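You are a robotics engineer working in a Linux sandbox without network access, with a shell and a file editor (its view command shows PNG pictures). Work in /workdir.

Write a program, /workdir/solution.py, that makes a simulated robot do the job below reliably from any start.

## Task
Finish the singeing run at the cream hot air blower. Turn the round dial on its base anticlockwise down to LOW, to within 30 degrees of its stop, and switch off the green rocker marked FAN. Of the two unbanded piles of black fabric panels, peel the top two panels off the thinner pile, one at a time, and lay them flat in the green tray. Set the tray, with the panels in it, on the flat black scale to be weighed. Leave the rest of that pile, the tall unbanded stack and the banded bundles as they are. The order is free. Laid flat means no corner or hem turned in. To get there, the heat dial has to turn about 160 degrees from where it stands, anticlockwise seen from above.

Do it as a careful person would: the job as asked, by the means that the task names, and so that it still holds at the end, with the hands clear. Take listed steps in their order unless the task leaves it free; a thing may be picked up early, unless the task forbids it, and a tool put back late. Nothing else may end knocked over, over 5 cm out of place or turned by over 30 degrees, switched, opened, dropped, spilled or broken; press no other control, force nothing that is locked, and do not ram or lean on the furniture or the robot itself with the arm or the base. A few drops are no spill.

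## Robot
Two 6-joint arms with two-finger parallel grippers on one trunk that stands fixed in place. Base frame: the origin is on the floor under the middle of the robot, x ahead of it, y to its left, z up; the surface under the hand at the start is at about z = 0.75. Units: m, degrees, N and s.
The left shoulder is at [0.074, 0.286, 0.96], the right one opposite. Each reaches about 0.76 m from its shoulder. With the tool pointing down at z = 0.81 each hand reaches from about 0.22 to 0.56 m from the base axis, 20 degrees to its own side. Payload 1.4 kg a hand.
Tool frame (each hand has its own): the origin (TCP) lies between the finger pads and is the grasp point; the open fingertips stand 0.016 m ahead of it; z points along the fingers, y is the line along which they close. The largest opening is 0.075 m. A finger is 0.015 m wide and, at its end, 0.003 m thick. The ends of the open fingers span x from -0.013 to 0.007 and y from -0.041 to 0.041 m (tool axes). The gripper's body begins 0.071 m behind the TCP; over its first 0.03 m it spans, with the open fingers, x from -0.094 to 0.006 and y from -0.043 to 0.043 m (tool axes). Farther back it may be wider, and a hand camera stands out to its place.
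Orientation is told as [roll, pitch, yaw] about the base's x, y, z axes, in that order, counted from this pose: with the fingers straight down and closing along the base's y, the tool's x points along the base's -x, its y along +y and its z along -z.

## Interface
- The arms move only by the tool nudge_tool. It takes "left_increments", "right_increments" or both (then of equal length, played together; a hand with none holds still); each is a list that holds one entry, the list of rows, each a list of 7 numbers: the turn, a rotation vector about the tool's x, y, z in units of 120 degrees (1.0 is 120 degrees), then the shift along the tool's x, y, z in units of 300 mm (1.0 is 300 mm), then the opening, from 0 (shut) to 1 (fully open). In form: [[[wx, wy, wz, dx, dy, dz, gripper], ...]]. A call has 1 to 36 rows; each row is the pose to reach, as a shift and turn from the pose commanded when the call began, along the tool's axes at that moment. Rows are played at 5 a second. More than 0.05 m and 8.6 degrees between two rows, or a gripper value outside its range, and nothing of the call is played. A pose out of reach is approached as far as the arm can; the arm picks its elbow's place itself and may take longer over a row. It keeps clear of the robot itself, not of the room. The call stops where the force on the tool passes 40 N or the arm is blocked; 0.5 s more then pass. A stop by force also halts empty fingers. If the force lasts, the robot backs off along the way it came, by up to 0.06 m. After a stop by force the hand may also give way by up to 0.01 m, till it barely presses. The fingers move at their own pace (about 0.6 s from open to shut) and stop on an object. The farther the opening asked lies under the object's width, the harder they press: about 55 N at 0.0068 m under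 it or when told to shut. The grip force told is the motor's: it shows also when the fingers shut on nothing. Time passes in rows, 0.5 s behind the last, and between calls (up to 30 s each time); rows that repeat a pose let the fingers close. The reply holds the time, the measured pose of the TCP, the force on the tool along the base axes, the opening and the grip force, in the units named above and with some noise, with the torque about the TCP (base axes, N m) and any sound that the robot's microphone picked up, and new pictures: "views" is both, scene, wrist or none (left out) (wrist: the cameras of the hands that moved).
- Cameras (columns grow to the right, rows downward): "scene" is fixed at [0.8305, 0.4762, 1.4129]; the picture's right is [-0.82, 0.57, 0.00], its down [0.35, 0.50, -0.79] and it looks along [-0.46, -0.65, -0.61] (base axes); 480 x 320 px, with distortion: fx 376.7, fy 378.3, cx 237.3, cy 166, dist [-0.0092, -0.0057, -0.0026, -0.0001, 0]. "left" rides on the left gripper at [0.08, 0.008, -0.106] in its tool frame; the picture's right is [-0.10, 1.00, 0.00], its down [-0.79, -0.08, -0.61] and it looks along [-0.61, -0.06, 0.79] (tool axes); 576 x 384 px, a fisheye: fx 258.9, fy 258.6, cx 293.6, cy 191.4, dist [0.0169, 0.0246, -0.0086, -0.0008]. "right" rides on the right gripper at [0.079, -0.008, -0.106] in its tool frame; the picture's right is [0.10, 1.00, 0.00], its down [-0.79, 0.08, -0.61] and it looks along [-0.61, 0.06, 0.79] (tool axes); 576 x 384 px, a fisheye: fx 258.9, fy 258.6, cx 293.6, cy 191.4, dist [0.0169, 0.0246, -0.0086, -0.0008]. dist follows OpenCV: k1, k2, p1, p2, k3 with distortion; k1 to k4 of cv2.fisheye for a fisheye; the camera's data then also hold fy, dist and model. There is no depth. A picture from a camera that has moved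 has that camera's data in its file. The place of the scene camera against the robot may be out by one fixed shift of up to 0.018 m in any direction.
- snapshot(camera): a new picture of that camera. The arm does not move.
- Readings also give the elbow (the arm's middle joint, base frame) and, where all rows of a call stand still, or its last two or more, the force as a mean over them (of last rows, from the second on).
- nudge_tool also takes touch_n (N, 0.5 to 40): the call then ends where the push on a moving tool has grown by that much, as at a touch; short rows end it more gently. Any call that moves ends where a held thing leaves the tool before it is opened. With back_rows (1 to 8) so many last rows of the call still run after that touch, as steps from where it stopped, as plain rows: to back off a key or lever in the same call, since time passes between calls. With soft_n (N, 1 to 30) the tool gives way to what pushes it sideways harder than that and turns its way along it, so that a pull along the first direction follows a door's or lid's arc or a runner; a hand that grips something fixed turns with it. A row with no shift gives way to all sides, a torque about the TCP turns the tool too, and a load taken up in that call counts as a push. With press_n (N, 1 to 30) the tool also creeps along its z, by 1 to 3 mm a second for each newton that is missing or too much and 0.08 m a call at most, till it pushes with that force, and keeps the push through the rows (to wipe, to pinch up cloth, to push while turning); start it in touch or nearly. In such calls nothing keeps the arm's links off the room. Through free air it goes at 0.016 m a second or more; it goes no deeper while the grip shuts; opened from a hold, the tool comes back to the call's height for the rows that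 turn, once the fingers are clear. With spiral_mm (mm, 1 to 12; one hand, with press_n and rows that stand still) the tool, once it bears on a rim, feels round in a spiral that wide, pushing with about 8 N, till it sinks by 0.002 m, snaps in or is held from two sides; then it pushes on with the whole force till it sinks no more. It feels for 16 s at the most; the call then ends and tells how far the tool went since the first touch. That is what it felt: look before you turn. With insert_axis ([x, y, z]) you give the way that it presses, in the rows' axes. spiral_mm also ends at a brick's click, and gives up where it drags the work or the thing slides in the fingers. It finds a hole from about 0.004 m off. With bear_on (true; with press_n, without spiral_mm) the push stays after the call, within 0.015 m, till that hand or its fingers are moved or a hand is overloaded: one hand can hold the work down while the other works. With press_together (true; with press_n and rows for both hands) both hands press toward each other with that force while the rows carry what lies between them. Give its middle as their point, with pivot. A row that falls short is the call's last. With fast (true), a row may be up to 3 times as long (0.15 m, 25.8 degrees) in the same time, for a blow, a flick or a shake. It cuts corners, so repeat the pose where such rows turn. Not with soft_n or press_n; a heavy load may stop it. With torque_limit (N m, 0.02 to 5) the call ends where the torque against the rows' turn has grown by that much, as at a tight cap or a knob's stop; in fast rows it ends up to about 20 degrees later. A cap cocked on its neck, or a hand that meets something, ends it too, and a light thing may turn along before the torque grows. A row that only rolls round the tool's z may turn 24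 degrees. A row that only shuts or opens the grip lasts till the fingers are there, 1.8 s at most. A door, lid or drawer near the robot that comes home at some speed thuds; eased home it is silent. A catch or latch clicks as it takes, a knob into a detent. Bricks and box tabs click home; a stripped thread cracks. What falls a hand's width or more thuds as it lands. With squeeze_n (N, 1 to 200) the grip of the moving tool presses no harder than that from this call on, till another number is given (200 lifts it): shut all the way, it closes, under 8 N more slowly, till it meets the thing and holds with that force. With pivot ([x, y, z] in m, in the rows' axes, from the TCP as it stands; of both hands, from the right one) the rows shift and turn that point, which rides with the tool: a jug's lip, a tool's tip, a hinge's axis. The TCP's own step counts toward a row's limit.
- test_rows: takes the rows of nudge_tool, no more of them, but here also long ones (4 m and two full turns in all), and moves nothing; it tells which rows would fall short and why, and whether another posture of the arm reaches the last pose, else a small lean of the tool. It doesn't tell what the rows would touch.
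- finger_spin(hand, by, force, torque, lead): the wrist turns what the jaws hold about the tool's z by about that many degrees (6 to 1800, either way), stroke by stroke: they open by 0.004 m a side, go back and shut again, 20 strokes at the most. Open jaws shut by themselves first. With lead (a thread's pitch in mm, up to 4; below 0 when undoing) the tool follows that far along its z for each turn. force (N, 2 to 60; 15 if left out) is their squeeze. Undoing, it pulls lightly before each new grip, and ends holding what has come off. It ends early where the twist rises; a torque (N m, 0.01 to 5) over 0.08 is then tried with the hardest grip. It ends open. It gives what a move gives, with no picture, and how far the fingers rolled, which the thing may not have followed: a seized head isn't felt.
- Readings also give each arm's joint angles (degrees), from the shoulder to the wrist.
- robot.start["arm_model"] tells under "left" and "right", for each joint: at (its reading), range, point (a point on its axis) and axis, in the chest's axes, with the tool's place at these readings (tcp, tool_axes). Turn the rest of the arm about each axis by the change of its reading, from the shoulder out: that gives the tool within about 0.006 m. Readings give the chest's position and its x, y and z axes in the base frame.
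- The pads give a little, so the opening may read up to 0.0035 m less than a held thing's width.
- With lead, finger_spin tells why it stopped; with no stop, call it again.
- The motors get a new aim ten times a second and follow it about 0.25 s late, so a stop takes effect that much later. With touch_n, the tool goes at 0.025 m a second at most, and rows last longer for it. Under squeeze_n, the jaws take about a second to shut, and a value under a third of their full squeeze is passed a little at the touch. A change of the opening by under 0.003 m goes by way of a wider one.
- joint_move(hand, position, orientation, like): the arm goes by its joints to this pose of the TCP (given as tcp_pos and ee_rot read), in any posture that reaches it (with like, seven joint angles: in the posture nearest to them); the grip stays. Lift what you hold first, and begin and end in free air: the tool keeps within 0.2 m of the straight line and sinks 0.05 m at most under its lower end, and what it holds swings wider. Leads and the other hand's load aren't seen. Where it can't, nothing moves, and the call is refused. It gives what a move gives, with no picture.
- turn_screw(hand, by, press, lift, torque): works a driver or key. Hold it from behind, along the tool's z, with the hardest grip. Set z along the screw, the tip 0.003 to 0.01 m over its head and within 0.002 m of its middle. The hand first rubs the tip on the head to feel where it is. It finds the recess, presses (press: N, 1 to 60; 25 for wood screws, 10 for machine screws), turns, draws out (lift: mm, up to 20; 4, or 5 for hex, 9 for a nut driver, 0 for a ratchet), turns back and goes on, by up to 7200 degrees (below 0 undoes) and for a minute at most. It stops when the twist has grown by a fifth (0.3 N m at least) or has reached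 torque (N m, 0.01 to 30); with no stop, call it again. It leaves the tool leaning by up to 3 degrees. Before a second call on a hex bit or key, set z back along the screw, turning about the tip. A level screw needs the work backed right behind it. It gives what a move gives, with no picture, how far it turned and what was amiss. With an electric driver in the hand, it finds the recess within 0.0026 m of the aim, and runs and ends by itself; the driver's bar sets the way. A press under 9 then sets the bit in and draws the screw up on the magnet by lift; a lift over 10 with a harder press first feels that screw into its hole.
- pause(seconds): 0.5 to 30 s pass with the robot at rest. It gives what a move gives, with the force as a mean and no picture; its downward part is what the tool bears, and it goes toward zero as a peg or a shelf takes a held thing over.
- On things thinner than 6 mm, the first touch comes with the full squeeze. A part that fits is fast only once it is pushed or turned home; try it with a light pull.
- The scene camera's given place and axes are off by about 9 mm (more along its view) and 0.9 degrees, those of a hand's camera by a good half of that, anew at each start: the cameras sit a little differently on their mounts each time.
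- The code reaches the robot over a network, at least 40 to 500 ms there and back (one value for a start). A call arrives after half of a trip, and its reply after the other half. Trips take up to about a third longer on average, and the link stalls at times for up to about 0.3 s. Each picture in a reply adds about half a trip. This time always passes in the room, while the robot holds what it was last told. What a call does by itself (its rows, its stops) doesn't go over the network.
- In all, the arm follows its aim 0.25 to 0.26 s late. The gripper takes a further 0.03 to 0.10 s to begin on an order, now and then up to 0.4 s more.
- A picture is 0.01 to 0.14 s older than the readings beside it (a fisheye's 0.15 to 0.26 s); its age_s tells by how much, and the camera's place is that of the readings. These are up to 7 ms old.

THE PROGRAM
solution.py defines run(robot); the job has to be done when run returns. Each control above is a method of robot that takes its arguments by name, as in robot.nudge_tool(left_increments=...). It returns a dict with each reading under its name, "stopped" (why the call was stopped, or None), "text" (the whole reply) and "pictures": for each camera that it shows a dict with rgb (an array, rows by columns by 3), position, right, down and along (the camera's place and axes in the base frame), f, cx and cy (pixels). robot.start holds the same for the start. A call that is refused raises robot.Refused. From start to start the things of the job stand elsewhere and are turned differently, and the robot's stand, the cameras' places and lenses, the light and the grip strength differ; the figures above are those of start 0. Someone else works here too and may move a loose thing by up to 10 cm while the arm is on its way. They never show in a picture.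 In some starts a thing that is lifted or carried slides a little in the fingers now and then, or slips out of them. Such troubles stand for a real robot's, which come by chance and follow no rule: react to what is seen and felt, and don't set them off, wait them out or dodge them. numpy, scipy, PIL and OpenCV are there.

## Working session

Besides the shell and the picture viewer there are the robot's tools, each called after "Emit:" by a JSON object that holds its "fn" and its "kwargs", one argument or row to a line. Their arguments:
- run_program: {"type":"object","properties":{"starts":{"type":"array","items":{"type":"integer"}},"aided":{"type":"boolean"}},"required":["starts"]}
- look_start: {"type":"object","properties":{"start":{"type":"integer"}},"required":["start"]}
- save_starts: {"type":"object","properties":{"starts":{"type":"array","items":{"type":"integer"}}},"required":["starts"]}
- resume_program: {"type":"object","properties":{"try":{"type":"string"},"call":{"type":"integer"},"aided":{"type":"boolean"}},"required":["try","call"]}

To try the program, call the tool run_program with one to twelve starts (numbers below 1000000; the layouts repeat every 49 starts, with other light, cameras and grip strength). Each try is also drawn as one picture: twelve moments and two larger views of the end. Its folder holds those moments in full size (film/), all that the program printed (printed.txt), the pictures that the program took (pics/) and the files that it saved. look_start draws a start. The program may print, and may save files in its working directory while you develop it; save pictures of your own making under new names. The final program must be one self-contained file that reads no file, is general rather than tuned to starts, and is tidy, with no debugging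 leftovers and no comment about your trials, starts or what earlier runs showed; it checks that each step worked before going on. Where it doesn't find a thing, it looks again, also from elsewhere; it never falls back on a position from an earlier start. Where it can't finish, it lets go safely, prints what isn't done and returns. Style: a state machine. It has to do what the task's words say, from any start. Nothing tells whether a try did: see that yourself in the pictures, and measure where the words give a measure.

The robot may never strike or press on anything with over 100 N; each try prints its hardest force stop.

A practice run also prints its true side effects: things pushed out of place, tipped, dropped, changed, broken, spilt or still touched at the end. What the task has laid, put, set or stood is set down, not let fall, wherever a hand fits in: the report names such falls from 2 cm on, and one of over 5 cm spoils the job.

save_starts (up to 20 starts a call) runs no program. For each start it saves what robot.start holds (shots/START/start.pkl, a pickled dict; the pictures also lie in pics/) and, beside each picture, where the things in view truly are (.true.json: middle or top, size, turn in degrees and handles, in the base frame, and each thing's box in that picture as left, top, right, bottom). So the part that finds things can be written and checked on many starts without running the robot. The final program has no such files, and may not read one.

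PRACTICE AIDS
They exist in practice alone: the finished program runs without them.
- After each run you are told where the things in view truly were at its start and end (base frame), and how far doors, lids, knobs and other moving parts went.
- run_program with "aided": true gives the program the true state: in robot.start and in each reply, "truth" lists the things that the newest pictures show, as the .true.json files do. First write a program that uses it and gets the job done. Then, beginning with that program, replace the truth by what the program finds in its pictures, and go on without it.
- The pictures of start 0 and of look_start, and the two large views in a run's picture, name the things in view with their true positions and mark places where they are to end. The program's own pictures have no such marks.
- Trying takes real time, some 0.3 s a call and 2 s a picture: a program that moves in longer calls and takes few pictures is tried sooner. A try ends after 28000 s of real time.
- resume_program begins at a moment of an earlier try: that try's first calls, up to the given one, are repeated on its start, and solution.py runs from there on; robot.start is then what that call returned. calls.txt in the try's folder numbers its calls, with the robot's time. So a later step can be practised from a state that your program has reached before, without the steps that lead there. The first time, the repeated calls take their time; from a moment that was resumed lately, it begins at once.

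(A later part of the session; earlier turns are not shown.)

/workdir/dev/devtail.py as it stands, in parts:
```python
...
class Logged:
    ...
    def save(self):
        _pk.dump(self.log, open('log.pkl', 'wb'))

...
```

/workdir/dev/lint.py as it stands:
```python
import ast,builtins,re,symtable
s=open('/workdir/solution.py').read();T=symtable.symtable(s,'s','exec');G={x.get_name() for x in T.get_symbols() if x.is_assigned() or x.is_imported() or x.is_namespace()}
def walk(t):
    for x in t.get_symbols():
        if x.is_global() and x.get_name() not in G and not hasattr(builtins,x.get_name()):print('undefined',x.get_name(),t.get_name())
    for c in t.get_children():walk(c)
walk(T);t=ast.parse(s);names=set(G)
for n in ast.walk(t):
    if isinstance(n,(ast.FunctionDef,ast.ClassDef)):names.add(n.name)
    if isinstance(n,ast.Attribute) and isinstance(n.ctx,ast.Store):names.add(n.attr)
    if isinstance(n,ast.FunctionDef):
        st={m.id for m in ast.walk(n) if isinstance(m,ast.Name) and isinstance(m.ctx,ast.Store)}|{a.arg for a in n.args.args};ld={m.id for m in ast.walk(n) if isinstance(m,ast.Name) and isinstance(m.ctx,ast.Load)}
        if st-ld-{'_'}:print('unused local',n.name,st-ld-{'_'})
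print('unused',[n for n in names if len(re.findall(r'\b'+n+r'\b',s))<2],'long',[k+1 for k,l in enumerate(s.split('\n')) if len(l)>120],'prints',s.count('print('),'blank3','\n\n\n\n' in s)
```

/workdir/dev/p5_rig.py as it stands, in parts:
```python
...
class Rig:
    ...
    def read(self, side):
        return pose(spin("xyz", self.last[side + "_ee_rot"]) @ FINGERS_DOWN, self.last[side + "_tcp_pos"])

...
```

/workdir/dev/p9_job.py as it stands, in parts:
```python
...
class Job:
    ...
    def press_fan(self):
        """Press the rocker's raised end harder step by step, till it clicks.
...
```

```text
truly, at the start (base frame, m): heat dial middle [0.568, -0.24, 0.797], turned to 60.0 degrees (shut -110.0, open 110.0); black quarter panel middle [0.599, 0.052, 0.767], its own corners [[0.519, 0.105, 0.767], [0.507, 0.022, 0.767], [0.678, 0.001, 0.767], [0.659, 0.066, 0.767]], 100% lying open; done tray top [0.336, -0.06, 0.754], turned 81.0 degrees; black quarter panel middle [0.602, 0.051, 0.765], its own corners [[0.518, 0.096, 0.765], [0.514, 0.012, 0.765], [0.687, 0.008, 0.765], [0.661, 0.071, 0.765]], 100% lying open; green tray middle [0.336, -0.06, 0.785], turned 81.0 degrees; kitchen scale pan top [0.388, 0.2, 0.768], turned -90.0 degrees; fan switch middle [0.662, -0.216, 0.788], turned to 12.0 degrees (shut -12.0, open 12.0); kitchen scale tare button middle [0.284, 0.145, 0.769], slid to -0.0 (shut 0.0, open 0.002); kitchen scale middle [0.37, 0.2, 0.759], turned -90.0 degrees; bag of panels middle [0.406, -0.779, 0.785]; banded black bundle middle [0.6, 0.197, 0.788], turned -90.0 degrees; black quarter panel middle [0.6, 0.05, 0.762], its own corners [[0.517, 0.098, 0.762], [0.51, 0.014, 0.762], [0.683, 0.004, 0.762], [0.659, 0.068, 0.762]], 100%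 lying open; black quarter panel middle [0.6, 0.05, 0.758], its own corners [[0.518, 0.099, 0.758], [0.51, 0.015, 0.758], [0.683, 0.003, 0.758], [0.66, 0.068, 0.758]], 100% lying open; black quarter panel middle [0.602, 0.05, 0.755], its own corners [[0.52, 0.099, 0.754], [0.512, 0.016, 0.755], [0.684, 0.003, 0.754], [0.662, 0.067, 0.755]], 100% lying open; black quarter panel middle [0.6, 0.05, 0.751], its own corners [[0.519, 0.1, 0.751], [0.509, 0.017, 0.751], [0.682, 0.001, 0.751], [0.66, 0.065, 0.751]], 100% lying open; black quarter panel middle [0.603, 0.053, 0.753], its own corners [[0.52, 0.1, 0.753], [0.514, 0.016, 0.753], [0.687, 0.008, 0.753], [0.663, 0.071, 0.753]], 100% lying open
truly, at the end (base frame, m): heat dial middle [0.568, -0.24, 0.797], turned to -104.2 degrees (shut -110.0, open 110.0); black quarter panel middle [0.406, 0.198, 0.774], its own corners [[0.436, 0.286, 0.774], [0.353, 0.278, 0.773], [0.379, 0.108, 0.773], [0.436, 0.144, 0.773]], 100% lying open; done tray top [0.395, 0.196, 0.772], turned 90.0 degrees; black quarter panel middle [0.404, 0.195, 0.776], its own corners [[0.43, 0.286, 0.777], [0.348, 0.272, 0.774], [0.381, 0.104, 0.775], [0.437, 0.143, 0.775]], 100% lying open; green tray middle [0.395, 0.196, 0.803], turned 90.0 degrees; kitchen scale pan top [0.388, 0.2, 0.768], turned -90.0 degrees; fan switch middle [0.661, -0.216, 0.788], turned to -12.0 degrees (shut -12.0, open 12.0); plastic template middle [0.365, 0.658, 0.751], turned -90.0 degrees; kitchen scale middle [0.37, 0.2, 0.759], turned -90.0 degrees; banded black panel middle [0.599, 0.317, 0.821], its own corners [[0.513, 0.356, 0.821], [0.52, 0.272, 0.824], [0.686, 0.281, 0.821], [0.656, 0.342, 0.821]], 100% lying open; banded black panel middle [0.6, 0.315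, 0.819], its own corners [[0.513, 0.355, 0.819], [0.514, 0.271, 0.819], [0.687, 0.277, 0.819], [0.657, 0.338, 0.819]], 100% lying open; banded black panel middle [0.6, 0.315, 0.817], its own corners [[0.512, 0.354, 0.817], [0.514, 0.27, 0.817], [0.687, 0.277, 0.817], [0.657, 0.338, 0.817]], 100% lying open; banded black panel middle [0.6, 0.314, 0.816], its own corners [[0.513, 0.354, 0.815], [0.514, 0.27, 0.815], [0.687, 0.276, 0.815], [0.657, 0.337, 0.815]], 100% lying open; kitchen scale tare button middle [0.284, 0.145, 0.769], slid to -0.0 (shut 0.0, open 0.002); banded black bundle middle [0.599, 0.437, 0.782], turned -92.0 degrees; hot air blower middle [0.633, -0.318, 0.91], turned -90.0 degrees
truly, parts that move: heat dial turns from -110 (shut) to 110 (open) degrees: 60 at the start, -104.2 to 60 on the way, -104.2 at the end; fan switch turns from -12 (shut) to 12 (open) degrees: 12 at the start, -12 to 12 on the way, -12 at the end; kitchen scale tare button slides from 0 (shut) to 2 (open) mm: -0 at the start, -0 to -0 on the way, -0 at the end; blower head turns from -12 (shut) to 20 (open) degrees: 0.1 at the start, 0.1 to 0.9 on the way, 0.9 at the end; heater switch turns from -12 (shut) to 12 (open) degrees: -12 at the start, -12 to -12 on the way, -12 at the end
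```

```bash
cd /workdir; cat runs/037_start1023/printed.txt; tail -32 runs/037_start1023/calls.txt | cut -c1-260; ls runs/037_start1023/pics | tail -5; for d in runs/037_*; do echo $d $(wc -c < $d/printed.txt); done; ls dev
```

```text
Trouble in press_fan: stopped in row 3 (left hand): the arm was blocked (hand on something outside); the commanded pose is now the measured one
205 362.6 s pause
206 362.8 s snapshot
207 366.6 s nudge_tool
208 367.9 s pause
209 368.1 s snapshot
210 375.7 s nudge_tool
211 382.7 s nudge_tool
212 384.1 s nudge_tool
213 385.2 s nudge_tool
214 386.7 s nudge_tool
215 388.0 s nudge_tool
216 389.4 s nudge_tool
217 390.8 s nudge_tool
218 392.1 s nudge_tool
219 393.8 s nudge_tool
220 395.1 s nudge_tool
221 396.5 s nudge_tool
222 397.9 s nudge_tool
223 399.3 s nudge_tool
224 400.7 s nudge_tool
225 402.1 s nudge_tool
226 403.5 s nudge_tool
227 404.9 s nudge_tool
228 406.2 s nudge_tool
229 408.1 s nudge_tool
230 409.1 s joint_move
231 410.9 s nudge_tool
232 412.1 s nudge_tool
233 415.8 s nudge_tool
234 417.0 s pause
235 417.3 s snapshot
236 426.1 s nudge_tool
240_right.png
244_right.json
244_right.png
272_left.json
272_left.png
runs/037_start1014 0
runs/037_start1015 0
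runs/037_start1016 0
runs/037_start1017 0
runs/037_start1018 0
runs/037_start1019 0
runs/037_start1020 0
runs/037_start1021 0
runs/037_start1022 0
runs/037_start1023 144
runs/037_start1024 0
runs/037_start1025 0
b.sh
base.py
cache
cal_005_start0.pkl
cal_005_start1.pkl
cal_005_start22.pkl
calls.py
cam.py
cloud_005_start0.npy
cloud_005_start1.npy
cloud_005_start22.npy
devtail.py
digest.py
dq.py
drift.py
ed.py
events.py
ex1.py
ex10.py
ex11.py
ex12.py
ex13.py
ex14.py
ex2.py
ex3.py
ex4.py
ex5.py
ex6.py
ex7.py
ex8.py
ex9.py
exx.py
final.sh
fitm.py
kin.py
lay.py
layouts.pkl
lib.py
lint.py
m0.txt
m1.txt
mock.py
mont.py
o.sh
old
oo.sh
p0_doc.txt
p1_geometry.py
p2_camera.py
p3_finding.py
p4_planning.py
p5_rig.py
p7_bench.py
p8_grasps.py
p9_job.py
pinches.py
sfm.py
sfm_005_start0.pkl
sfm_005_start1.pkl
sfm_005_start22.pkl
show.py
sv.py
t1.py
t10.py
t11.py
t12.py
t13.py
t14.py
t15.py
t16.py
t17.py
t18.py
t19.py
t2.py
t20.py
t21.py
t22.py
t23.py
t24.py
t25.py
t26.py
t27.py
t28.py
t29.py
t3.py
t30.py
t31.py
t32.py
t33.py
t34.py
t35.py
t36.py
t37.py
t38.py
t39.py
t4.py
t40.py
t5.py
t6.py
t7.py
t8.py
t9.py
tab.py
tab2.py
tips.py
which.txt
```

View /workdir/runs/037_start1023/film.png

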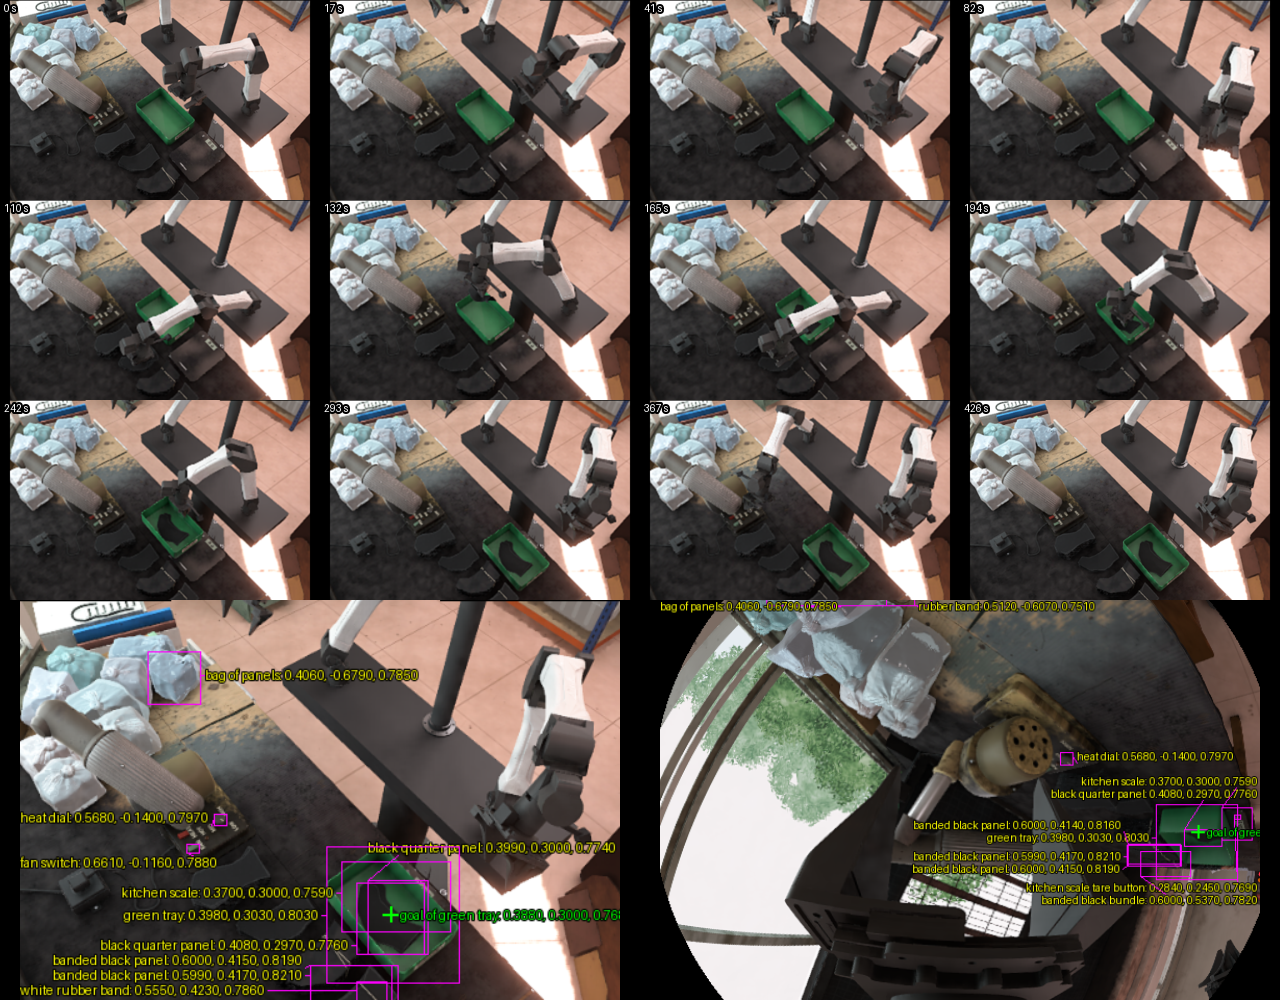

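```bash
cd /workdir; cmp solution.py dev/old/final_a.py && cat > solution.py <<'EOF'
def run(robot):
    from PIL import Image
    s = robot.start
    print({k: s[k] for k in s if k.startswith("left") or k in ("heard", "stopped")})
    r = robot.pause(seconds=0.5)
    print("mean force", r["left_force"])
    for cam in ("left", "scene", "right"):
        r = robot.snapshot(camera=cam)
        Image.fromarray(r["pictures"][cam]["rgb"]).save("probe_%s.png" % cam)
        print(cam, [t for t in r.get("truth", []) if "switch" in str(t.get("name", t))])
EOF
```

```text
(no output)
```

Emit:
{"fn": "resume_program", "kwargs": {
  "try": "037_start1023",
  "call": 228,
  "aided": true
}}

```text
start 1023: the program ran to its end; ended at 409 s after 4 calls; force stops 0; side effects: fan switch is still touched; picture: runs/038_start1023/film.png
truly, at the start (base frame, m): heat dial middle [0.568, -0.14, 0.797], turned to 60.0 degrees (shut -110.0, open 110.0); black quarter panel middle [0.599, 0.152, 0.767], its own corners [[0.519, 0.205, 0.767], [0.507, 0.122, 0.767], [0.678, 0.101, 0.767], [0.659, 0.166, 0.767]], 100% lying open; done tray top [0.367, 0.048, 0.754], turned -88.0 degrees; black quarter panel middle [0.602, 0.151, 0.765], its own corners [[0.518, 0.196, 0.765], [0.514, 0.112, 0.765], [0.687, 0.108, 0.765], [0.661, 0.171, 0.765]], 100% lying open; green tray middle [0.367, 0.048, 0.785], turned -88.0 degrees; kitchen scale pan top [0.388, 0.3, 0.768], turned -90.0 degrees; fan switch middle [0.662, -0.116, 0.788], turned to 12.0 degrees (shut -12.0, open 12.0); kitchen scale tare button middle [0.284, 0.245, 0.769], slid to -0.0 (shut 0.0, open 0.002); kitchen scale middle [0.37, 0.3, 0.759], turned -90.0 degrees; bag of panels middle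 [0.406, -0.679, 0.785]; black quarter panel middle [0.6, 0.15, 0.762], its own corners [[0.517, 0.198, 0.762], [0.51, 0.114, 0.762], [0.683, 0.104, 0.762], [0.659, 0.168, 0.762]], 100% lying open; rubber band middle [0.512, -0.607, 0.751]; black quarter panel middle [0.6, 0.15, 0.758], its own corners [[0.518, 0.199, 0.758], [0.51, 0.115, 0.758], [0.683, 0.103, 0.758], [0.66, 0.168, 0.758]], 100% lying open; black quarter panel middle [0.602, 0.151, 0.756], its own corners [[0.521, 0.201, 0.756], [0.511, 0.118, 0.756], [0.684, 0.102, 0.756], [0.662, 0.167, 0.756]], 100% lying open; black quarter panel middle [0.602, 0.15, 0.755], its own corners [[0.52, 0.199, 0.754], [0.512, 0.116, 0.755], [0.684, 0.103, 0.754], [0.662, 0.167, 0.755]], 100% lying open; black quarter panel middle [0.6, 0.15, 0.751], its own corners [[0.519, 0.2, 0.751], [0.509, 0.117, 0.751], [0.682, 0.101, 0.751], [0.66, 0.165, 0.751]], 100% lying open
truly, at the end (base frame, m): heat dial middle [0.568, -0.14, 0.797], turned to -103.0 degrees (shut -110.0, open 110.0); black quarter panel middle [0.399, 0.3, 0.774], its own corners [[0.433, 0.388, 0.773], [0.35, 0.381, 0.773], [0.365, 0.212, 0.773], [0.426, 0.244, 0.773]], 100% lying open; done tray top [0.398, 0.303, 0.772], turned -91.0 degrees; black quarter panel middle [0.408, 0.297, 0.776], its own corners [[0.431, 0.387, 0.778], [0.35, 0.372, 0.775], [0.386, 0.206, 0.775], [0.442, 0.245, 0.774]], 100% lying open; green tray middle [0.398, 0.303, 0.803], turned -91.0 degrees; kitchen scale pan top [0.388, 0.3, 0.768], turned -90.0 degrees; fan switch middle [0.661, -0.116, 0.788], turned to -12.0 degrees (shut -12.0, open 12.0); heater switch middle [0.661, -0.162, 0.788], turned to -12.0 degrees (shut -12.0, open 12.0); black collar panel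 middle [0.647, 0.018, 0.803], its own corners [[0.561, 0.07, 0.803], [0.555, -0.024, 0.803], [0.703, -0.036, 0.803], [0.709, 0.059, 0.803]], 100% lying open; black collar panel middle [0.645, 0.017, 0.814], its own corners [[0.562, 0.074, 0.813], [0.552, -0.019, 0.813], [0.699, -0.04, 0.814], [0.709, 0.055, 0.814]], 100% lying open; black collar panel middle [0.647, 0.018, 0.79], its own corners [[0.564, 0.074, 0.79], [0.554, -0.019, 0.79], [0.7, -0.04, 0.79], [0.711, 0.055, 0.79]], 100% lying open; black collar panel middle [0.646, 0.018, 0.797], its own corners [[0.559, 0.069, 0.797], [0.554, -0.025, 0.797], [0.702, -0.035, 0.797], [0.707, 0.06, 0.797]], 100% lying open; black collar panel middle [0.646, 0.018, 0.808], its own corners [[0.563, 0.074, 0.808], [0.553, -0.019, 0.808], [0.7, -0.039, 0.808], [0.71, 0.056, 0.808]], 100% lying open; black collar panel middle [0.648, 0.018, 0.806], its own corners [[0.566, 0.076, 0.806], [0.553, -0.017, 0.806], [0.7, -0.04, 0.806], [0.713, 0.054, 0.806]], 100% lying open; black collar panel middle [0.647, 0.018, 0.812], its own corners [[0.56, 0.068, 0.812], [0.556, -0.026, 0.812], [0.704, -0.035, 0.812], [0.708, 0.06, 0.812]], 100% lying open; black collar panel middle [0.647, 0.019, 0.794], its own corners [[0.561, 0.071, 0.794], [0.555, -0.022, 0.794], [0.703, -0.035, 0.794], [0.709, 0.06, 0.794]], 100% lying open
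truly, parts that move: heat dial turns from -110 (shut) to 110 (open) degrees: 60 at the start, -103 to 60 on the way, -103 at the end; fan switch turns from -12 (shut) to 12 (open) degrees: 12 at the start, -12 to 12 on the way, -12 at the end; kitchen scale tare button slides from 0 (shut) to 2 (open) mm: -0 at the start, -0 to -0 on the way, -0 at the end; blower head turns from -12 (shut) to 20 (open) degrees: 0.1 at the start, 0.1 to 0.1 on the way, 0.1 at the end; heater switch turns from -12 (shut) to 12 (open) degrees: -12 at the start, -12 to -12 on the way, -12 at the end
{'stopped': None, 'left_tcp_pos': [0.6393, -0.1106, 0.8091], 'left_ee_rot': [66.9, -13.9, -126.4], 'left_force': [5.9, -5.5, 3.1], 'left_ft_torque': [-0.01, 0.0, 0.09], 'left_finger_gap': 0.0, 'left_grasp_force': 39.9, 'left_joint angles': [37.8, 72.4, 0.0, 62.0, -22.0, 85.9, -76.7], 'left_elbow': [0.2747, 0.1336, 1.0409], "left joints allow a turn about the tool's z of": [40.0, -190.0]}
mean force [4.1, -3.3, 4.1]
left [{'name': 'fan switch', 'centre': [0.661, -0.116, 0.788], 'handles': [[0.668, -0.116, 0.794]], 'moves': 'turns', 'axis': [0.0, 1.0, 0.0], 'pivot': [0.662, -0.116, 0.786], 'now': -12.0, 'shut_open': [-12.0, 12.0]}, {'name': 'heater switch', 'centre': [0.661, -0.162, 0.788], 'handles': [[0.668, -0.162, 0.794]], 'moves': 'turns', 'axis': [0.0, 1.0, 0.0], 'pivot': [0.662, -0.162, 0.786], 'now': -12.0, 'shut_open': [-12.0, 12.0]}]
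scene [{'name': 'fan switch', 'centre': [0.661, -0.116, 0.788], 'handles': [[0.668, -0.116, 0.794]], 'moves': 'turns', 'axis': [0.0, 1.0, 0.0], 'pivot': [0.662, -0.116, 0.786], 'now': -12.0, 'shut_open': [-12.0, 12.0]}, {'name': 'heater switch', 'centre': [0.661, -0.162, 0.788], 'handles': [[0.668, -0.162, 0.794]], 'moves': 'turns', 'axis': [0.0, 1.0, 0.0], 'pivot': [0.662, -0.162, 0.786], 'now': -12.0, 'shut_open': [-12.0, 12.0]}]
right [{'name': 'fan switch', 'centre': [0.661, -0.116, 0.788], 'handles': [[0.668, -0.116, 0.794]], 'moves': 'turns', 'axis': [0.0, 1.0, 0.0], 'pivot': [0.662, -0.116, 0.786], 'now': -12.0, 'shut_open': [-12.0, 12.0]}, {'name': 'heater switch', 'centre': [0.661, -0.162, 0.788], 'handles': [[0.668, -0.162, 0.794]], 'moves': 'turns', 'axis': [0.0, 1.0, 0.0], 'pivot': [0.662, -0.162, 0.786], 'now': -12.0, 'shut_open': [-12.0, 12.0]}]
```

```bash
cd /workdir/dev; cat b.sh; echo ----; cat final.sh; echo ----; cat which.txt; echo ----; cat devtail.py; echo ----; cat calls.py; echo; cat ex13.py | head -30
```

```text
cd /workdir/dev; cat p[1-9]_*.py devtail.py ${1:-ex9.py} > ../solution.py; python3 -m pyflakes ../solution.py 2>/dev/null; python3 -c "import ast;ast.parse(open('/workdir/solution.py').read())"
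----
cd /workdir/dev; cat p0_doc.txt p[1-9]_*.py | grep -v '# DEBUG' > ../solution.py; python3 lint.py
----
140
----


# ---- development only ----
import pickle as _pk, sys as _sys
np.set_printoptions(precision=4, suppress=True, linewidth=220)


class Logged:
    def __init__(self, robot):
        self._r = robot; self.start = robot.start; self.Refused = robot.Refused
        self.log = [('start', {}, robot.start)]
        self.truth = robot.start.get('truth')

    def __getattr__(self, name):
        f = getattr(self._r, name)
        def call(**kw):
            r = f(**kw); self.log.append((name, kw, r)); self.truth = r.get('truth', self.truth)
            odd = {k: v for k, v in r.items() if v and (k in ('stopped', 'sound') or 'reach' in k or 'hear' in k or 'sound' in k)}
            if odd: print('      #', len(self.log) - 1, str(odd)[:260])
            return r
        return call

    def save(self):
        _pk.dump(self.log, open('log.pkl', 'wb'))

    def thing(self, name):
        return [t for t in self.truth or [] if t['name'] == name]


def say(g, s, tag=''):
    L = g.last; E = g.tool(s)
    print(f"{tag} #{len(g.robot.log) - 1} p={E[:3, 3]} err={((E[:3, 3] - g.aimed(s)[:3, 3]) * 1000).round(1)} "
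          f"F={L[s + '_force']} gap={L[s + '_finger_gap']} g={L[s + '_grasp_force']}", 'dq', np.degrees(joints_for(s, g.read(s))[0] - joints_for(s, g.aim[s])[0]).round(1))


def panels(r, n=3):
    for t in sorted(r.thing('black quarter panel'), key=lambda t: -t['top_z'])[:n]:
        print('     ', t['centre'], 'top', t['top_z'], 'open', t['lies_open'], 'cz', [c[2] for c in t['own_corners']])


def hide(b):
    """end with pictures of nothing, so that the report is short"""
    b.go('left', PARKED['left'], FULL_GAP)
    b.rig.swing({'left': perch('left', 100, .25, 1.3, 0, 90), 'right': perch('right', -115, .25, 1.3, 0, 90)})
    b.rig.look('left'); b.rig.look('right')


def resumed(robot, run, call, cls=None):
    r = Logged(robot); r.marks = []; _sys.stdout = open('out.txt', 'w', buffering=1)
    if 'left_tcp_pos' not in r.start:
        r.start = [e[2] for e in _pk.load(open(f'/workdir/runs/{run}/log.pkl', 'rb'))[:call + 1] if 'left_tcp_pos' in e[2]][-1]; r.log[0] = ('start', {}, r.start)
    j = (cls or Job)(r)
    E, P, S, V, pinch, aim, op = _pk.load(open(f'/workdir/runs/{run}/state{call}.pkl', 'rb'))
    j.rig.errors, j.bench.places, j.bench.stacks, j.rig.aim, j.rig.opening = E, P, S, aim, op
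    j.laid = V['laid']; j.pinch = pinch and Pinch(*pinch); _pk.dump(E, open('errors.pkl', 'wb'))
    return r, j
----
from lib import *
run,s,a,b=sys.argv[1],{'l':'left','r':'right'}[sys.argv[2]],int(sys.argv[3]),int(sys.argv[4]);what=sys.argv[5] if len(sys.argv)>5 else ''
L=pickle.load(open(f'/workdir/runs/{run}/log.pkl','rb'));E=pickle.load(open(f'/workdir/runs/{run}/errors.pkl','rb'))
for k in range(a,min(b,len(L))):
    n,kw,r=L[k]
    if s+'_tcp_pos' not in r or n=='pause':continue
    if n=='nudge_tool' and s+'_increments' not in kw:continue
    T=true_pose(s,rd(r,s),E[s]);rows=kw.get(s+'_increments',[[[0]*7]])[0];tr=r.get('truth') or [];x=''
    if what=='p':x=' '.join(f"{np.array(t['centre'])*1000}".replace('.','')+f"^{t['top_z']*1000:.0f}" for t in sorted([t for t in tr if t['name']=='black quarter panel'],key=lambda t:-t['top_z'])[:2])
    if what=='t':x=' '.join(f"{t['centre']} y{t['yaw']} t{t['tilt']} {t['foot_top_z']}" for t in tr if t['name'] in('green tray',))+' '.join(f"{t['top']}" for t in tr if t['name']=='kitchen scale pan')
    if what=='d':x=' '.join(f"{t['now']}" for t in tr if t['name'] in('heat dial','fan switch'))
    print(k,f"{r['time_s']:.0f}s n{len(rows)}",(carry(T,FINGERTIPS)*1000).round(1),f"l{np.degrees(np.arcsin(-T[2,0])):.0f} s{np.degrees(np.arcsin(T[2,1])):.1f}",np.round(r[s+'_force']).astype(int),f"g{r[s+'_finger_gap']*1000:.1f}/{r[s+'_grasp_force']:.0f}",x,(r.get('stopped') or '')[:60],r.get('sound') or '')

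def replay(j, run, upto):
    for n, kw, rep in _pk.load(open(f'/workdir/runs/{run}/log.pkl', 'rb'))[1:upto + 1]:
        for s in SIDES:
            if s + '_increments' in kw:
                w = np.array(kw[s + '_increments'][0][-1]); j.rig.aim[s] = j.rig.aim[s] @ pose(from_rotvec(np.radians(w[:3] * 120)), w[3:6] * .3); j.rig.opening[s] = w[6] * .075
def st(j, s, tag, snap=False):
    r, rig = j.rig.robot, j.rig
    if snap: rig.look(s)
    P = sorted([t for t in r.thing('black quarter panel') if np.linalg.norm((t['centre'] - j.bench.places['pile'][:3, 3])[:2]) < .1], key=lambda t: -t['top_z'])[:3]
    print(f"{tag} z{carry(rig.tool(s), FINGERTIPS)[2]*1000-750:.0f} g{rig.gap(s)*1000:.1f}", [(round(t['centre'][2]*1000-750), round(t['top_z']*1000-750)) for t in P], '|')
```

```bash
cd /workdir; ls runs/038_start1023 runs/035_start224; python3 -c "
from PIL import Image
a=[Image.open('runs/038_start1023/probe_%s.png'%c) for c in ('left','scene')]
o=Image.new('RGB',(576*2+480,768)); o.paste(a[0].resize((1152,768)).point(lambda v:int(255*(v/255)**0.6)),(0,0)); o.paste(a[1],(1152,0)); o.save('view/p1023.png')"
```

```text
runs/035_start224:
calls.txt
errors.pkl
film
film.png
log.pkl
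marks.pkl
out.txt
pics
printed.txt
solution.py
state0.pkl
state108.pkl
state112.pkl
state119.pkl
state127.pkl
state161.pkl
state164.pkl
state170.pkl
state174.pkl
state213.pkl
state216.pkl
state219.pkl
state238.pkl
state45.pkl
state49.pkl
state66.pkl
state78.pkl
state82.pkl
state98.pkl

runs/038_start1023:
calls.txt
film
film.png
pics
printed.txt
probe_left.png
probe_right.png
probe_scene.png
solution.py
```

View /workdir/view/p1023.png

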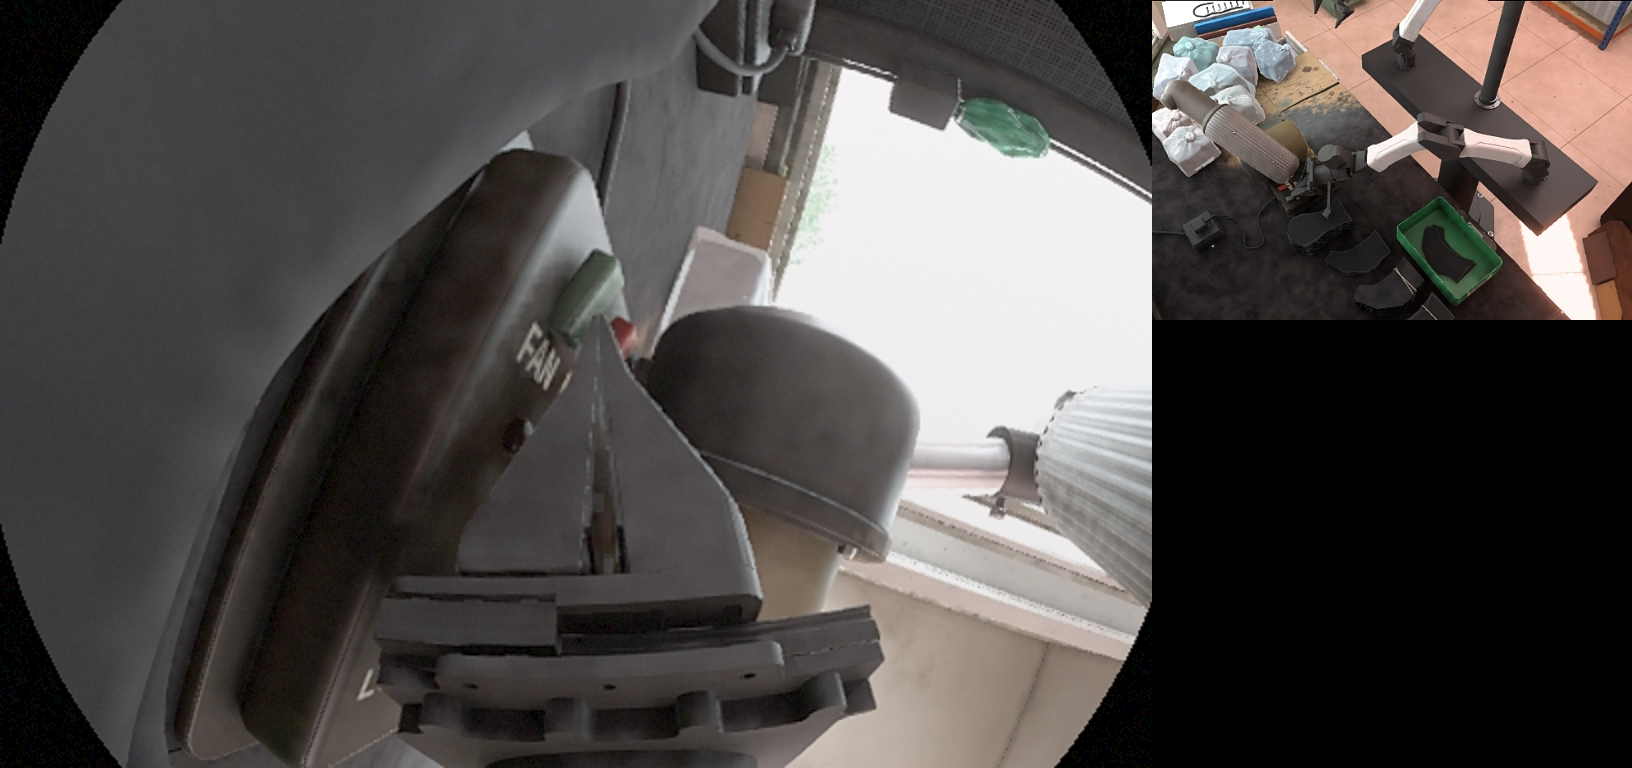

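```bash
cd /workdir/dev; bash b.sh; cat ex9.py | head -60
```

```text
class DevJob(Job):
    def __getattribute__(self, name):
        f = object.__getattribute__(self, name)
        if name not in STATES: return f
        def wrapped():
            r = self.rig.robot; r.marks.append((len(r.log), name)); print(f'>> {name} #{len(r.log)} t={self.rig.last["time_s"]}')
            _pk.dump((dict(self.rig.errors), dict(self.bench.places), self.bench.stacks, {k: v for k, v in vars(self).items() if k not in ('rig', 'bench', 'faults', 'pinch', 'haul')}, self.pinch and tuple(self.pinch), dict(self.rig.aim), dict(self.rig.opening)), open(f'state{len(r.log) - 1}.pkl', 'wb'))
            out = f(); print('   ->', out); _sys.stdout.flush()
            return out
        return wrapped
def run(robot):
    r = Logged(robot); r.marks = []
    _sys.stdout = open('out.txt', 'w')
    j = DevJob(r)
    try: j.run(); hide(j.bench)
    finally:
        r.save(); _pk.dump(j.rig.errors, open('errors.pkl', 'wb')); _pk.dump(r.marks, open('marks.pkl', 'wb')); _sys.stdout.flush()
```

Emit:
{"fn": "run_program", "kwargs": {
  "starts": [1023],
  "aided": true
}}

```text
start 1023: the program ran to its end; ended at 442 s after 259 calls; force stops 1, the hardest at 40 N; side effects: none; picture: runs/039_start1023/film.png
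truly, at the start (base frame, m): heat dial middle [0.568, -0.14, 0.797], turned to 60.0 degrees (shut -110.0, open 110.0); black quarter panel middle [0.599, 0.152, 0.767], its own corners [[0.519, 0.205, 0.767], [0.507, 0.122, 0.767], [0.678, 0.101, 0.767], [0.659, 0.166, 0.767]], 100% lying open; done tray top [0.367, 0.048, 0.754], turned -88.0 degrees; black quarter panel middle [0.602, 0.151, 0.765], its own corners [[0.518, 0.196, 0.765], [0.514, 0.112, 0.765], [0.687, 0.108, 0.765], [0.661, 0.171, 0.765]], 100% lying open; green tray middle [0.367, 0.048, 0.785], turned -88.0 degrees; kitchen scale pan top [0.388, 0.3, 0.768], turned -90.0 degrees; fan switch middle [0.662, -0.116, 0.788], turned to 12.0 degrees (shut -12.0, open 12.0); kitchen scale tare button middle [0.284, 0.245, 0.769], slid to -0.0 (shut 0.0, open 0.002); kitchen scale middle [0.37, 0.3, 0.759], turned -90.0 degrees; bag of panels middle [0.406, -0.679, 0.785]; black quarter panel middle [0.6, 0.15, 0.762], its own corners [[0.517, 0.198, 0.762], [0.51, 0.114, 0.762], [0.683, 0.104, 0.762], [0.659, 0.168, 0.762]], 100% lying open; rubber band middle [0.512, -0.607, 0.751]; black quarter panel middle [0.6, 0.15, 0.758], its own corners [[0.518, 0.199, 0.758], [0.51, 0.115, 0.758], [0.683, 0.103, 0.758], [0.66, 0.168, 0.758]], 100% lying open; black quarter panel middle [0.602, 0.151, 0.756], its own corners [[0.521, 0.201, 0.756], [0.511, 0.118, 0.756], [0.684, 0.102, 0.756], [0.662, 0.167, 0.756]], 100% lying open; black quarter panel middle [0.602, 0.15, 0.755], its own corners [[0.52, 0.199, 0.754], [0.512, 0.116, 0.755], [0.684, 0.103, 0.754], [0.662, 0.167, 0.755]], 100% lying open; black quarter panel middle [0.6, 0.15, 0.751], its own corners [[0.519, 0.2, 0.751], [0.509, 0.117, 0.751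], [0.682, 0.101, 0.751], [0.66, 0.165, 0.751]], 100% lying open
truly, at the end (base frame, m): heat dial middle [0.568, -0.14, 0.797], turned to -98.8 degrees (shut -110.0, open 110.0); black quarter panel middle [0.406, 0.297, 0.773], its own corners [[0.434, 0.385, 0.773], [0.351, 0.376, 0.773], [0.379, 0.206, 0.773], [0.436, 0.243, 0.773]], 100% lying open; done tray top [0.395, 0.301, 0.772], turned -90.0 degrees; black quarter panel middle [0.407, 0.297, 0.776], its own corners [[0.429, 0.386, 0.775], [0.348, 0.372, 0.774], [0.387, 0.206, 0.775], [0.442, 0.246, 0.775]], 100% lying open; green tray middle [0.395, 0.301, 0.803], turned -90.0 degrees; kitchen scale pan top [0.388, 0.3, 0.768], turned -90.0 degrees; fan switch middle [0.661, -0.116, 0.788], turned to -12.0 degrees (shut -12.0, open 12.0)
truly, parts that move: heat dial turns from -110 (shut) to 110 (open) degrees: 60 at the start, -98.8 to 60 on the way, -98.8 at the end; fan switch turns from -12 (shut) to 12 (open) degrees: 12 at the start, -12 to 12 on the way, -12 at the end; kitchen scale tare button slides from 0 (shut) to 2 (open) mm: -0 at the start, -0 to -0 on the way, -0 at the end; blower head turns from -12 (shut) to 20 (open) degrees: 0.1 at the start, 0.1 to 0.1 on the way, 0.1 at the end; heater switch turns from -12 (shut) to 12 (open) degrees: -12 at the start, -12 to -12 on the way, -12 at the end
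```

```bash
cd /workdir/dev; cp old/final_a.py ../solution.py; cat ../runs/039_start1023/out.txt | cut -c1-330 | tail -32; N=$(grep -m1 'press_fan' ../runs/039_start1023/out.txt | sed 's/.*#\([0-9]*\).*/\1/'); python3 calls.py 039_start1023 l $N 260 d
```

```text
[dial 137]
   -> high
>> turn_dial #180 t=310.4
   -> turned
>> check_dial #220 t=371.6
[dial 11]
   -> low
>> check_fan #223 t=376.9
[fan 0.81 0.55]
   -> on
>> press_fan #226 t=382.2
[1 0 9] [-7  1]
[0 0 2] [2 1]
[0 0 0] [-2  2]
[ 1 -1 -2] [-10   3]
[ 4 -3 -3] [4 3]
[ 6 -5 -3] [7 0]
[ 4 -3 -3] [8 1]
[ 2 -2 -3] [11  0]
[ 2 -2 -3] [7 2]
[ 3 -1 -4] [10  1]
[ 2 -2 -4] [5 2]
[ 2 -2 -5] [5 4]
[ 2 -2 -5] [3 5]
[ 2 -2 -5] [5 4]
[ 2 -1 -6] [4 5]
      # 247 {'heard': 'click'}
[ 0 -1 -8] [4 6]
   -> pressed
>> check_fan #250 t=418.5
[fan 0.23 0.50]
   -> off
226 387s n4 [ 652.7 -114.6  824.8] l11 s47.8 [-6  4  0] g0.0/41 -98.8 12.0  
227 388s n3 [ 656.1 -116.8  817. ] l11 s48.6 [-3  3  3] g0.0/41 -98.8 12.0  
228 389s n1 [ 653.  -116.7  800.8] l11 s48.4 [ 2 -1  1] g0.0/40 -98.8 12.0  
229 390s n1 [ 652.8 -116.7  799.7] l11 s48.5 [ 2 -2  0] g0.0/40 -98.8 12.0  
230 391s n1 [ 652.6 -116.6  799.6] l11 s48.5 [0 0 0] g0.0/41 -98.8 12.0  
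231 392s n1 [ 652.5 -116.6  799.5] l11 s48.4 [-5  4  1] g0.0/41 -98.8 12.0  
232 393s n1 [ 654.1 -117.1  803.5] l11 s48.6 [-7  6  1] g0.0/41 -98.8 12.0  
233 395s n3 [ 652.6 -116.8  796.8] l11 s48.3 [ 2 -2  1] g0.0/40 -98.8 12.0  
234 396s n3 [ 653.  -117.2  795.4] l11 s48.5 [-2  0  2] g0.0/41 -98.8 12.0  
235 397s n3 [ 653.7 -117.6  792.7] l11 s48.7 [-10   8   3] g0.0/40 -98.8 11.9  
236 399s n3 [ 657.1 -120.   792.5] l11 s50.2 [ 4 -3  3] g0.0/41 -98.8 12.0  
237 400s n3 [ 658.7 -121.5  792.2] l12 s52.0 [ 7 -5  0] g0.0/41 -98.8 12.0  
238 402s n4 [ 656.9 -120.2  791.8] l12 s53.6 [ 8 -7  1] g0.0/41 -98.8 11.5  
239 403s n3 [ 655.4 -118.7  792.3] l12 s54.4 [11 -8  0] g0.0/40 -98.8 10.8  
240 404s n3 [ 655.1 -118.6  791.7] l12 s55.1 [ 7 -4  2] g0.0/40 -98.8 11.0  
241 406s n3 [ 655.6 -117.6  791.4] l12 s56.0 [10 -7  1] g0.0/40 -98.8 10.4  
242 407s n3 [ 654.6 -118.7  790.7] l12 s56.7 [ 5 -3  2] g0.0/40 -98.8 10.6  
243 409s n3 [ 654.6 -118.7  790.4] l12 s57.2 [ 5 -4  4] g0.0/40 -98.8 10.9  
244 410s n3 [ 654.9 -118.5  790.1] l12 s57.9 [ 3 -2  5] g0.0/41 -98.8 11.0  
245 411s n3 [ 655.  -118.8  789.9] l12 s59.5 [ 5 -4  4] g0.0/40 -98.8 10.7  
246 413s n3 [ 654.8 -118.1  789.2] l12 s60.2 [ 4 -3  5] g0.0/40 -98.8 6.0  
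247 414s n3 [ 653.5 -117.9  787.5] l12 s60.7 [ 4 -2  6] g0.0/40 -98.8 -12.0  
248 417s n11 [ 652.5 -117.6  827.9] l11 s48.7 [-14  11   2] g0.0/40 -98.8 -12.0  
249 418s n1 [ 653.  -117.2  827.9] l11 s48.6 [-6  4  0] g20.3/0 -98.8 -12.0  
250 422s n10 [ 555.2 -138.2  848.7] l0 s35.4 [-9  8 -1] g74.7/0 -98.8 -12.0  
253 432s n29 [ 296.1  432.7 1068.7] l34 s19.7 [1 0 1] g74.7/0 -98.8 -12.0  
254 434s n3 [ 296.   432.7 1068.6] l34 s19.7 [2 1 1] g74.7/0 -98.8 -12.0  
255 438s n19 [  11.2  548.3 1283.8] l86 s1.3 [ 2  0 -2] g74.7/0 -98.8 -12.0  
```

```bash
cd /workdir/dev; cat ../runs/039_start1023/out.txt | cut -c1-300 | head -75 | grep -v '^   ->'; python3 - <<'EOF'
import glob,re
for f in sorted(glob.glob('/workdir/runs/0[23][58]_*/out.txt')):
    t=open(f).read()
    segs=re.findall(r'>> press_fan.*?-> \w+',t,re.S)
    print(f.split('/')[3],[len(re.findall(r'^\[',s,re.M)) for s in segs],['click' in s for s in segs])
for f in sorted(glob.glob('/workdir/runs/03[67]_*/calls.txt')):
    L=[l.split() for l in open(f) if re.match(r'\d+ [\d.]+ s',l)]
    names=[l[3] for l in L]
    snaps=[i for i,n in enumerate(names) if n=='snapshot']
    print(f.split('/')[3], [b-a for a,b in zip(snaps[-5:],snaps[-4:])])
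EOF
```

```text
>> survey #1 t=0.0
>> check_panels #46 t=56.4
in tray 0 0.0
>> peel #50 t=92.5
[w57 F5 g3.1]
>> lay #63 t=122.8
[t 0.52 0.54]
[t 0.41 0.41]
>> check_panels #73 t=139.7
in tray 1 0.02
>> peel #76 t=143.7
[w57 F6 g3.3]
>> lay #92 t=177.2
[t 0.52 0.51]
[t 0.40 0.41]
>> check_panels #102 t=194.4
in tray 1 0.0
>> check_tray #105 t=198.5
>> take_tray #111 t=209.9
[t 0.51 0.55]
[t 0.36 0.40]
>> carry_tray #119 t=223.6
[0]
[0]
[0]
[0]
[0]
[8]
[6]
>> set_tray_down #148 t=256.6
>> check_tray #151 t=261.1
[display 0.96]
>> check_dial #160 t=274.8
[dial 170]
>> turn_dial #163 t=281.3
      # 173 {'stopped': 'stopped in row 1 (left hand): the force on the tool passed its limit at 40 N (the readings are from after the stop); the commanded pose is now the measured one'}
Trouble in turn_dial: stopped in row 1 (left hand): the force on the tool passed its limit at 40 N (the readings are from after the stop); the commanded pose is now the measured one
>> check_dial #177 t=305.7
[dial 137]
>> turn_dial #180 t=310.4
>> check_dial #220 t=371.6
[dial 11]
>> check_fan #223 t=376.9
[fan 0.81 0.55]
>> press_fan #226 t=382.2
[1 0 9] [-7  1]
[0 0 2] [2 1]
[0 0 0] [-2  2]
[ 1 -1 -2] [-10   3]
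[ 4 -3 -3] [4 3]
[ 6 -5 -3] [7 0]
[ 4 -3 -3] [8 1]
[ 2 -2 -3] [11  0]
[ 2 -2 -3] [7 2]
[ 3 -1 -4] [10  1]
[ 2 -2 -4] [5 2]
[ 2 -2 -5] [5 4]
025_start27 [] []
028_start101 [0, 0, 0] [False, False, True]
028_start103 [0, 0, 0, 0] [False, False, False, True]
028_start105 [0] [True]
028_start106 [0] [True]
028_start109 [0, 0] [False, True]
028_start110 [0] [True]
028_start112 [0] [True]
028_start9 [0] [True]
035_start196 [8] [True]
035_start197 [8] [True]
035_start211 [8] [True]
035_start212 [9] [True]
035_start213 [8] [True]
035_start215 [7] [True]
035_start216 [8] [True]
035_start217 [5] [True]
035_start223 [10] [True]
035_start224 [9] [True]
035_start228 [8] [True]
035_start235 [8] [True]
036_start1002 [4, 36, 3, 21]
036_start1003 [4, 36, 3, 18]
036_start1004 [4, 41, 3, 15]
036_start1005 [4, 35, 3, 18]
036_start1006 [4, 35, 3, 17]
036_start1007 [4, 45, 3, 17]
036_start1008 [4, 37, 3, 16]
036_start1009 [4, 39, 3, 23]
036_start1010 [4, 38, 3, 19]
036_start1011 [4, 27, 3, 17]
036_start1012 [4, 53, 3, 21]
036_start1013 [4, 29, 3, 16]
037_start1014 [4, 33, 3, 13]
037_start1015 [4, 35, 3, 18]
037_start1016 [4, 35, 3, 12]
037_start1017 [4, 41, 3, 19]
037_start1018 [4, 34, 3, 15]
037_start1019 [4, 35, 3, 18]
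037_start1020 [4, 45, 3, 17]
037_start1021 [4, 37, 3, 19]
037_start1022 [4, 36, 3, 18]
037_start1023 [3, 43, 3, 26]
037_start1024 [4, 41, 3, 19]
037_start1025 [4, 32, 3, 20]
```

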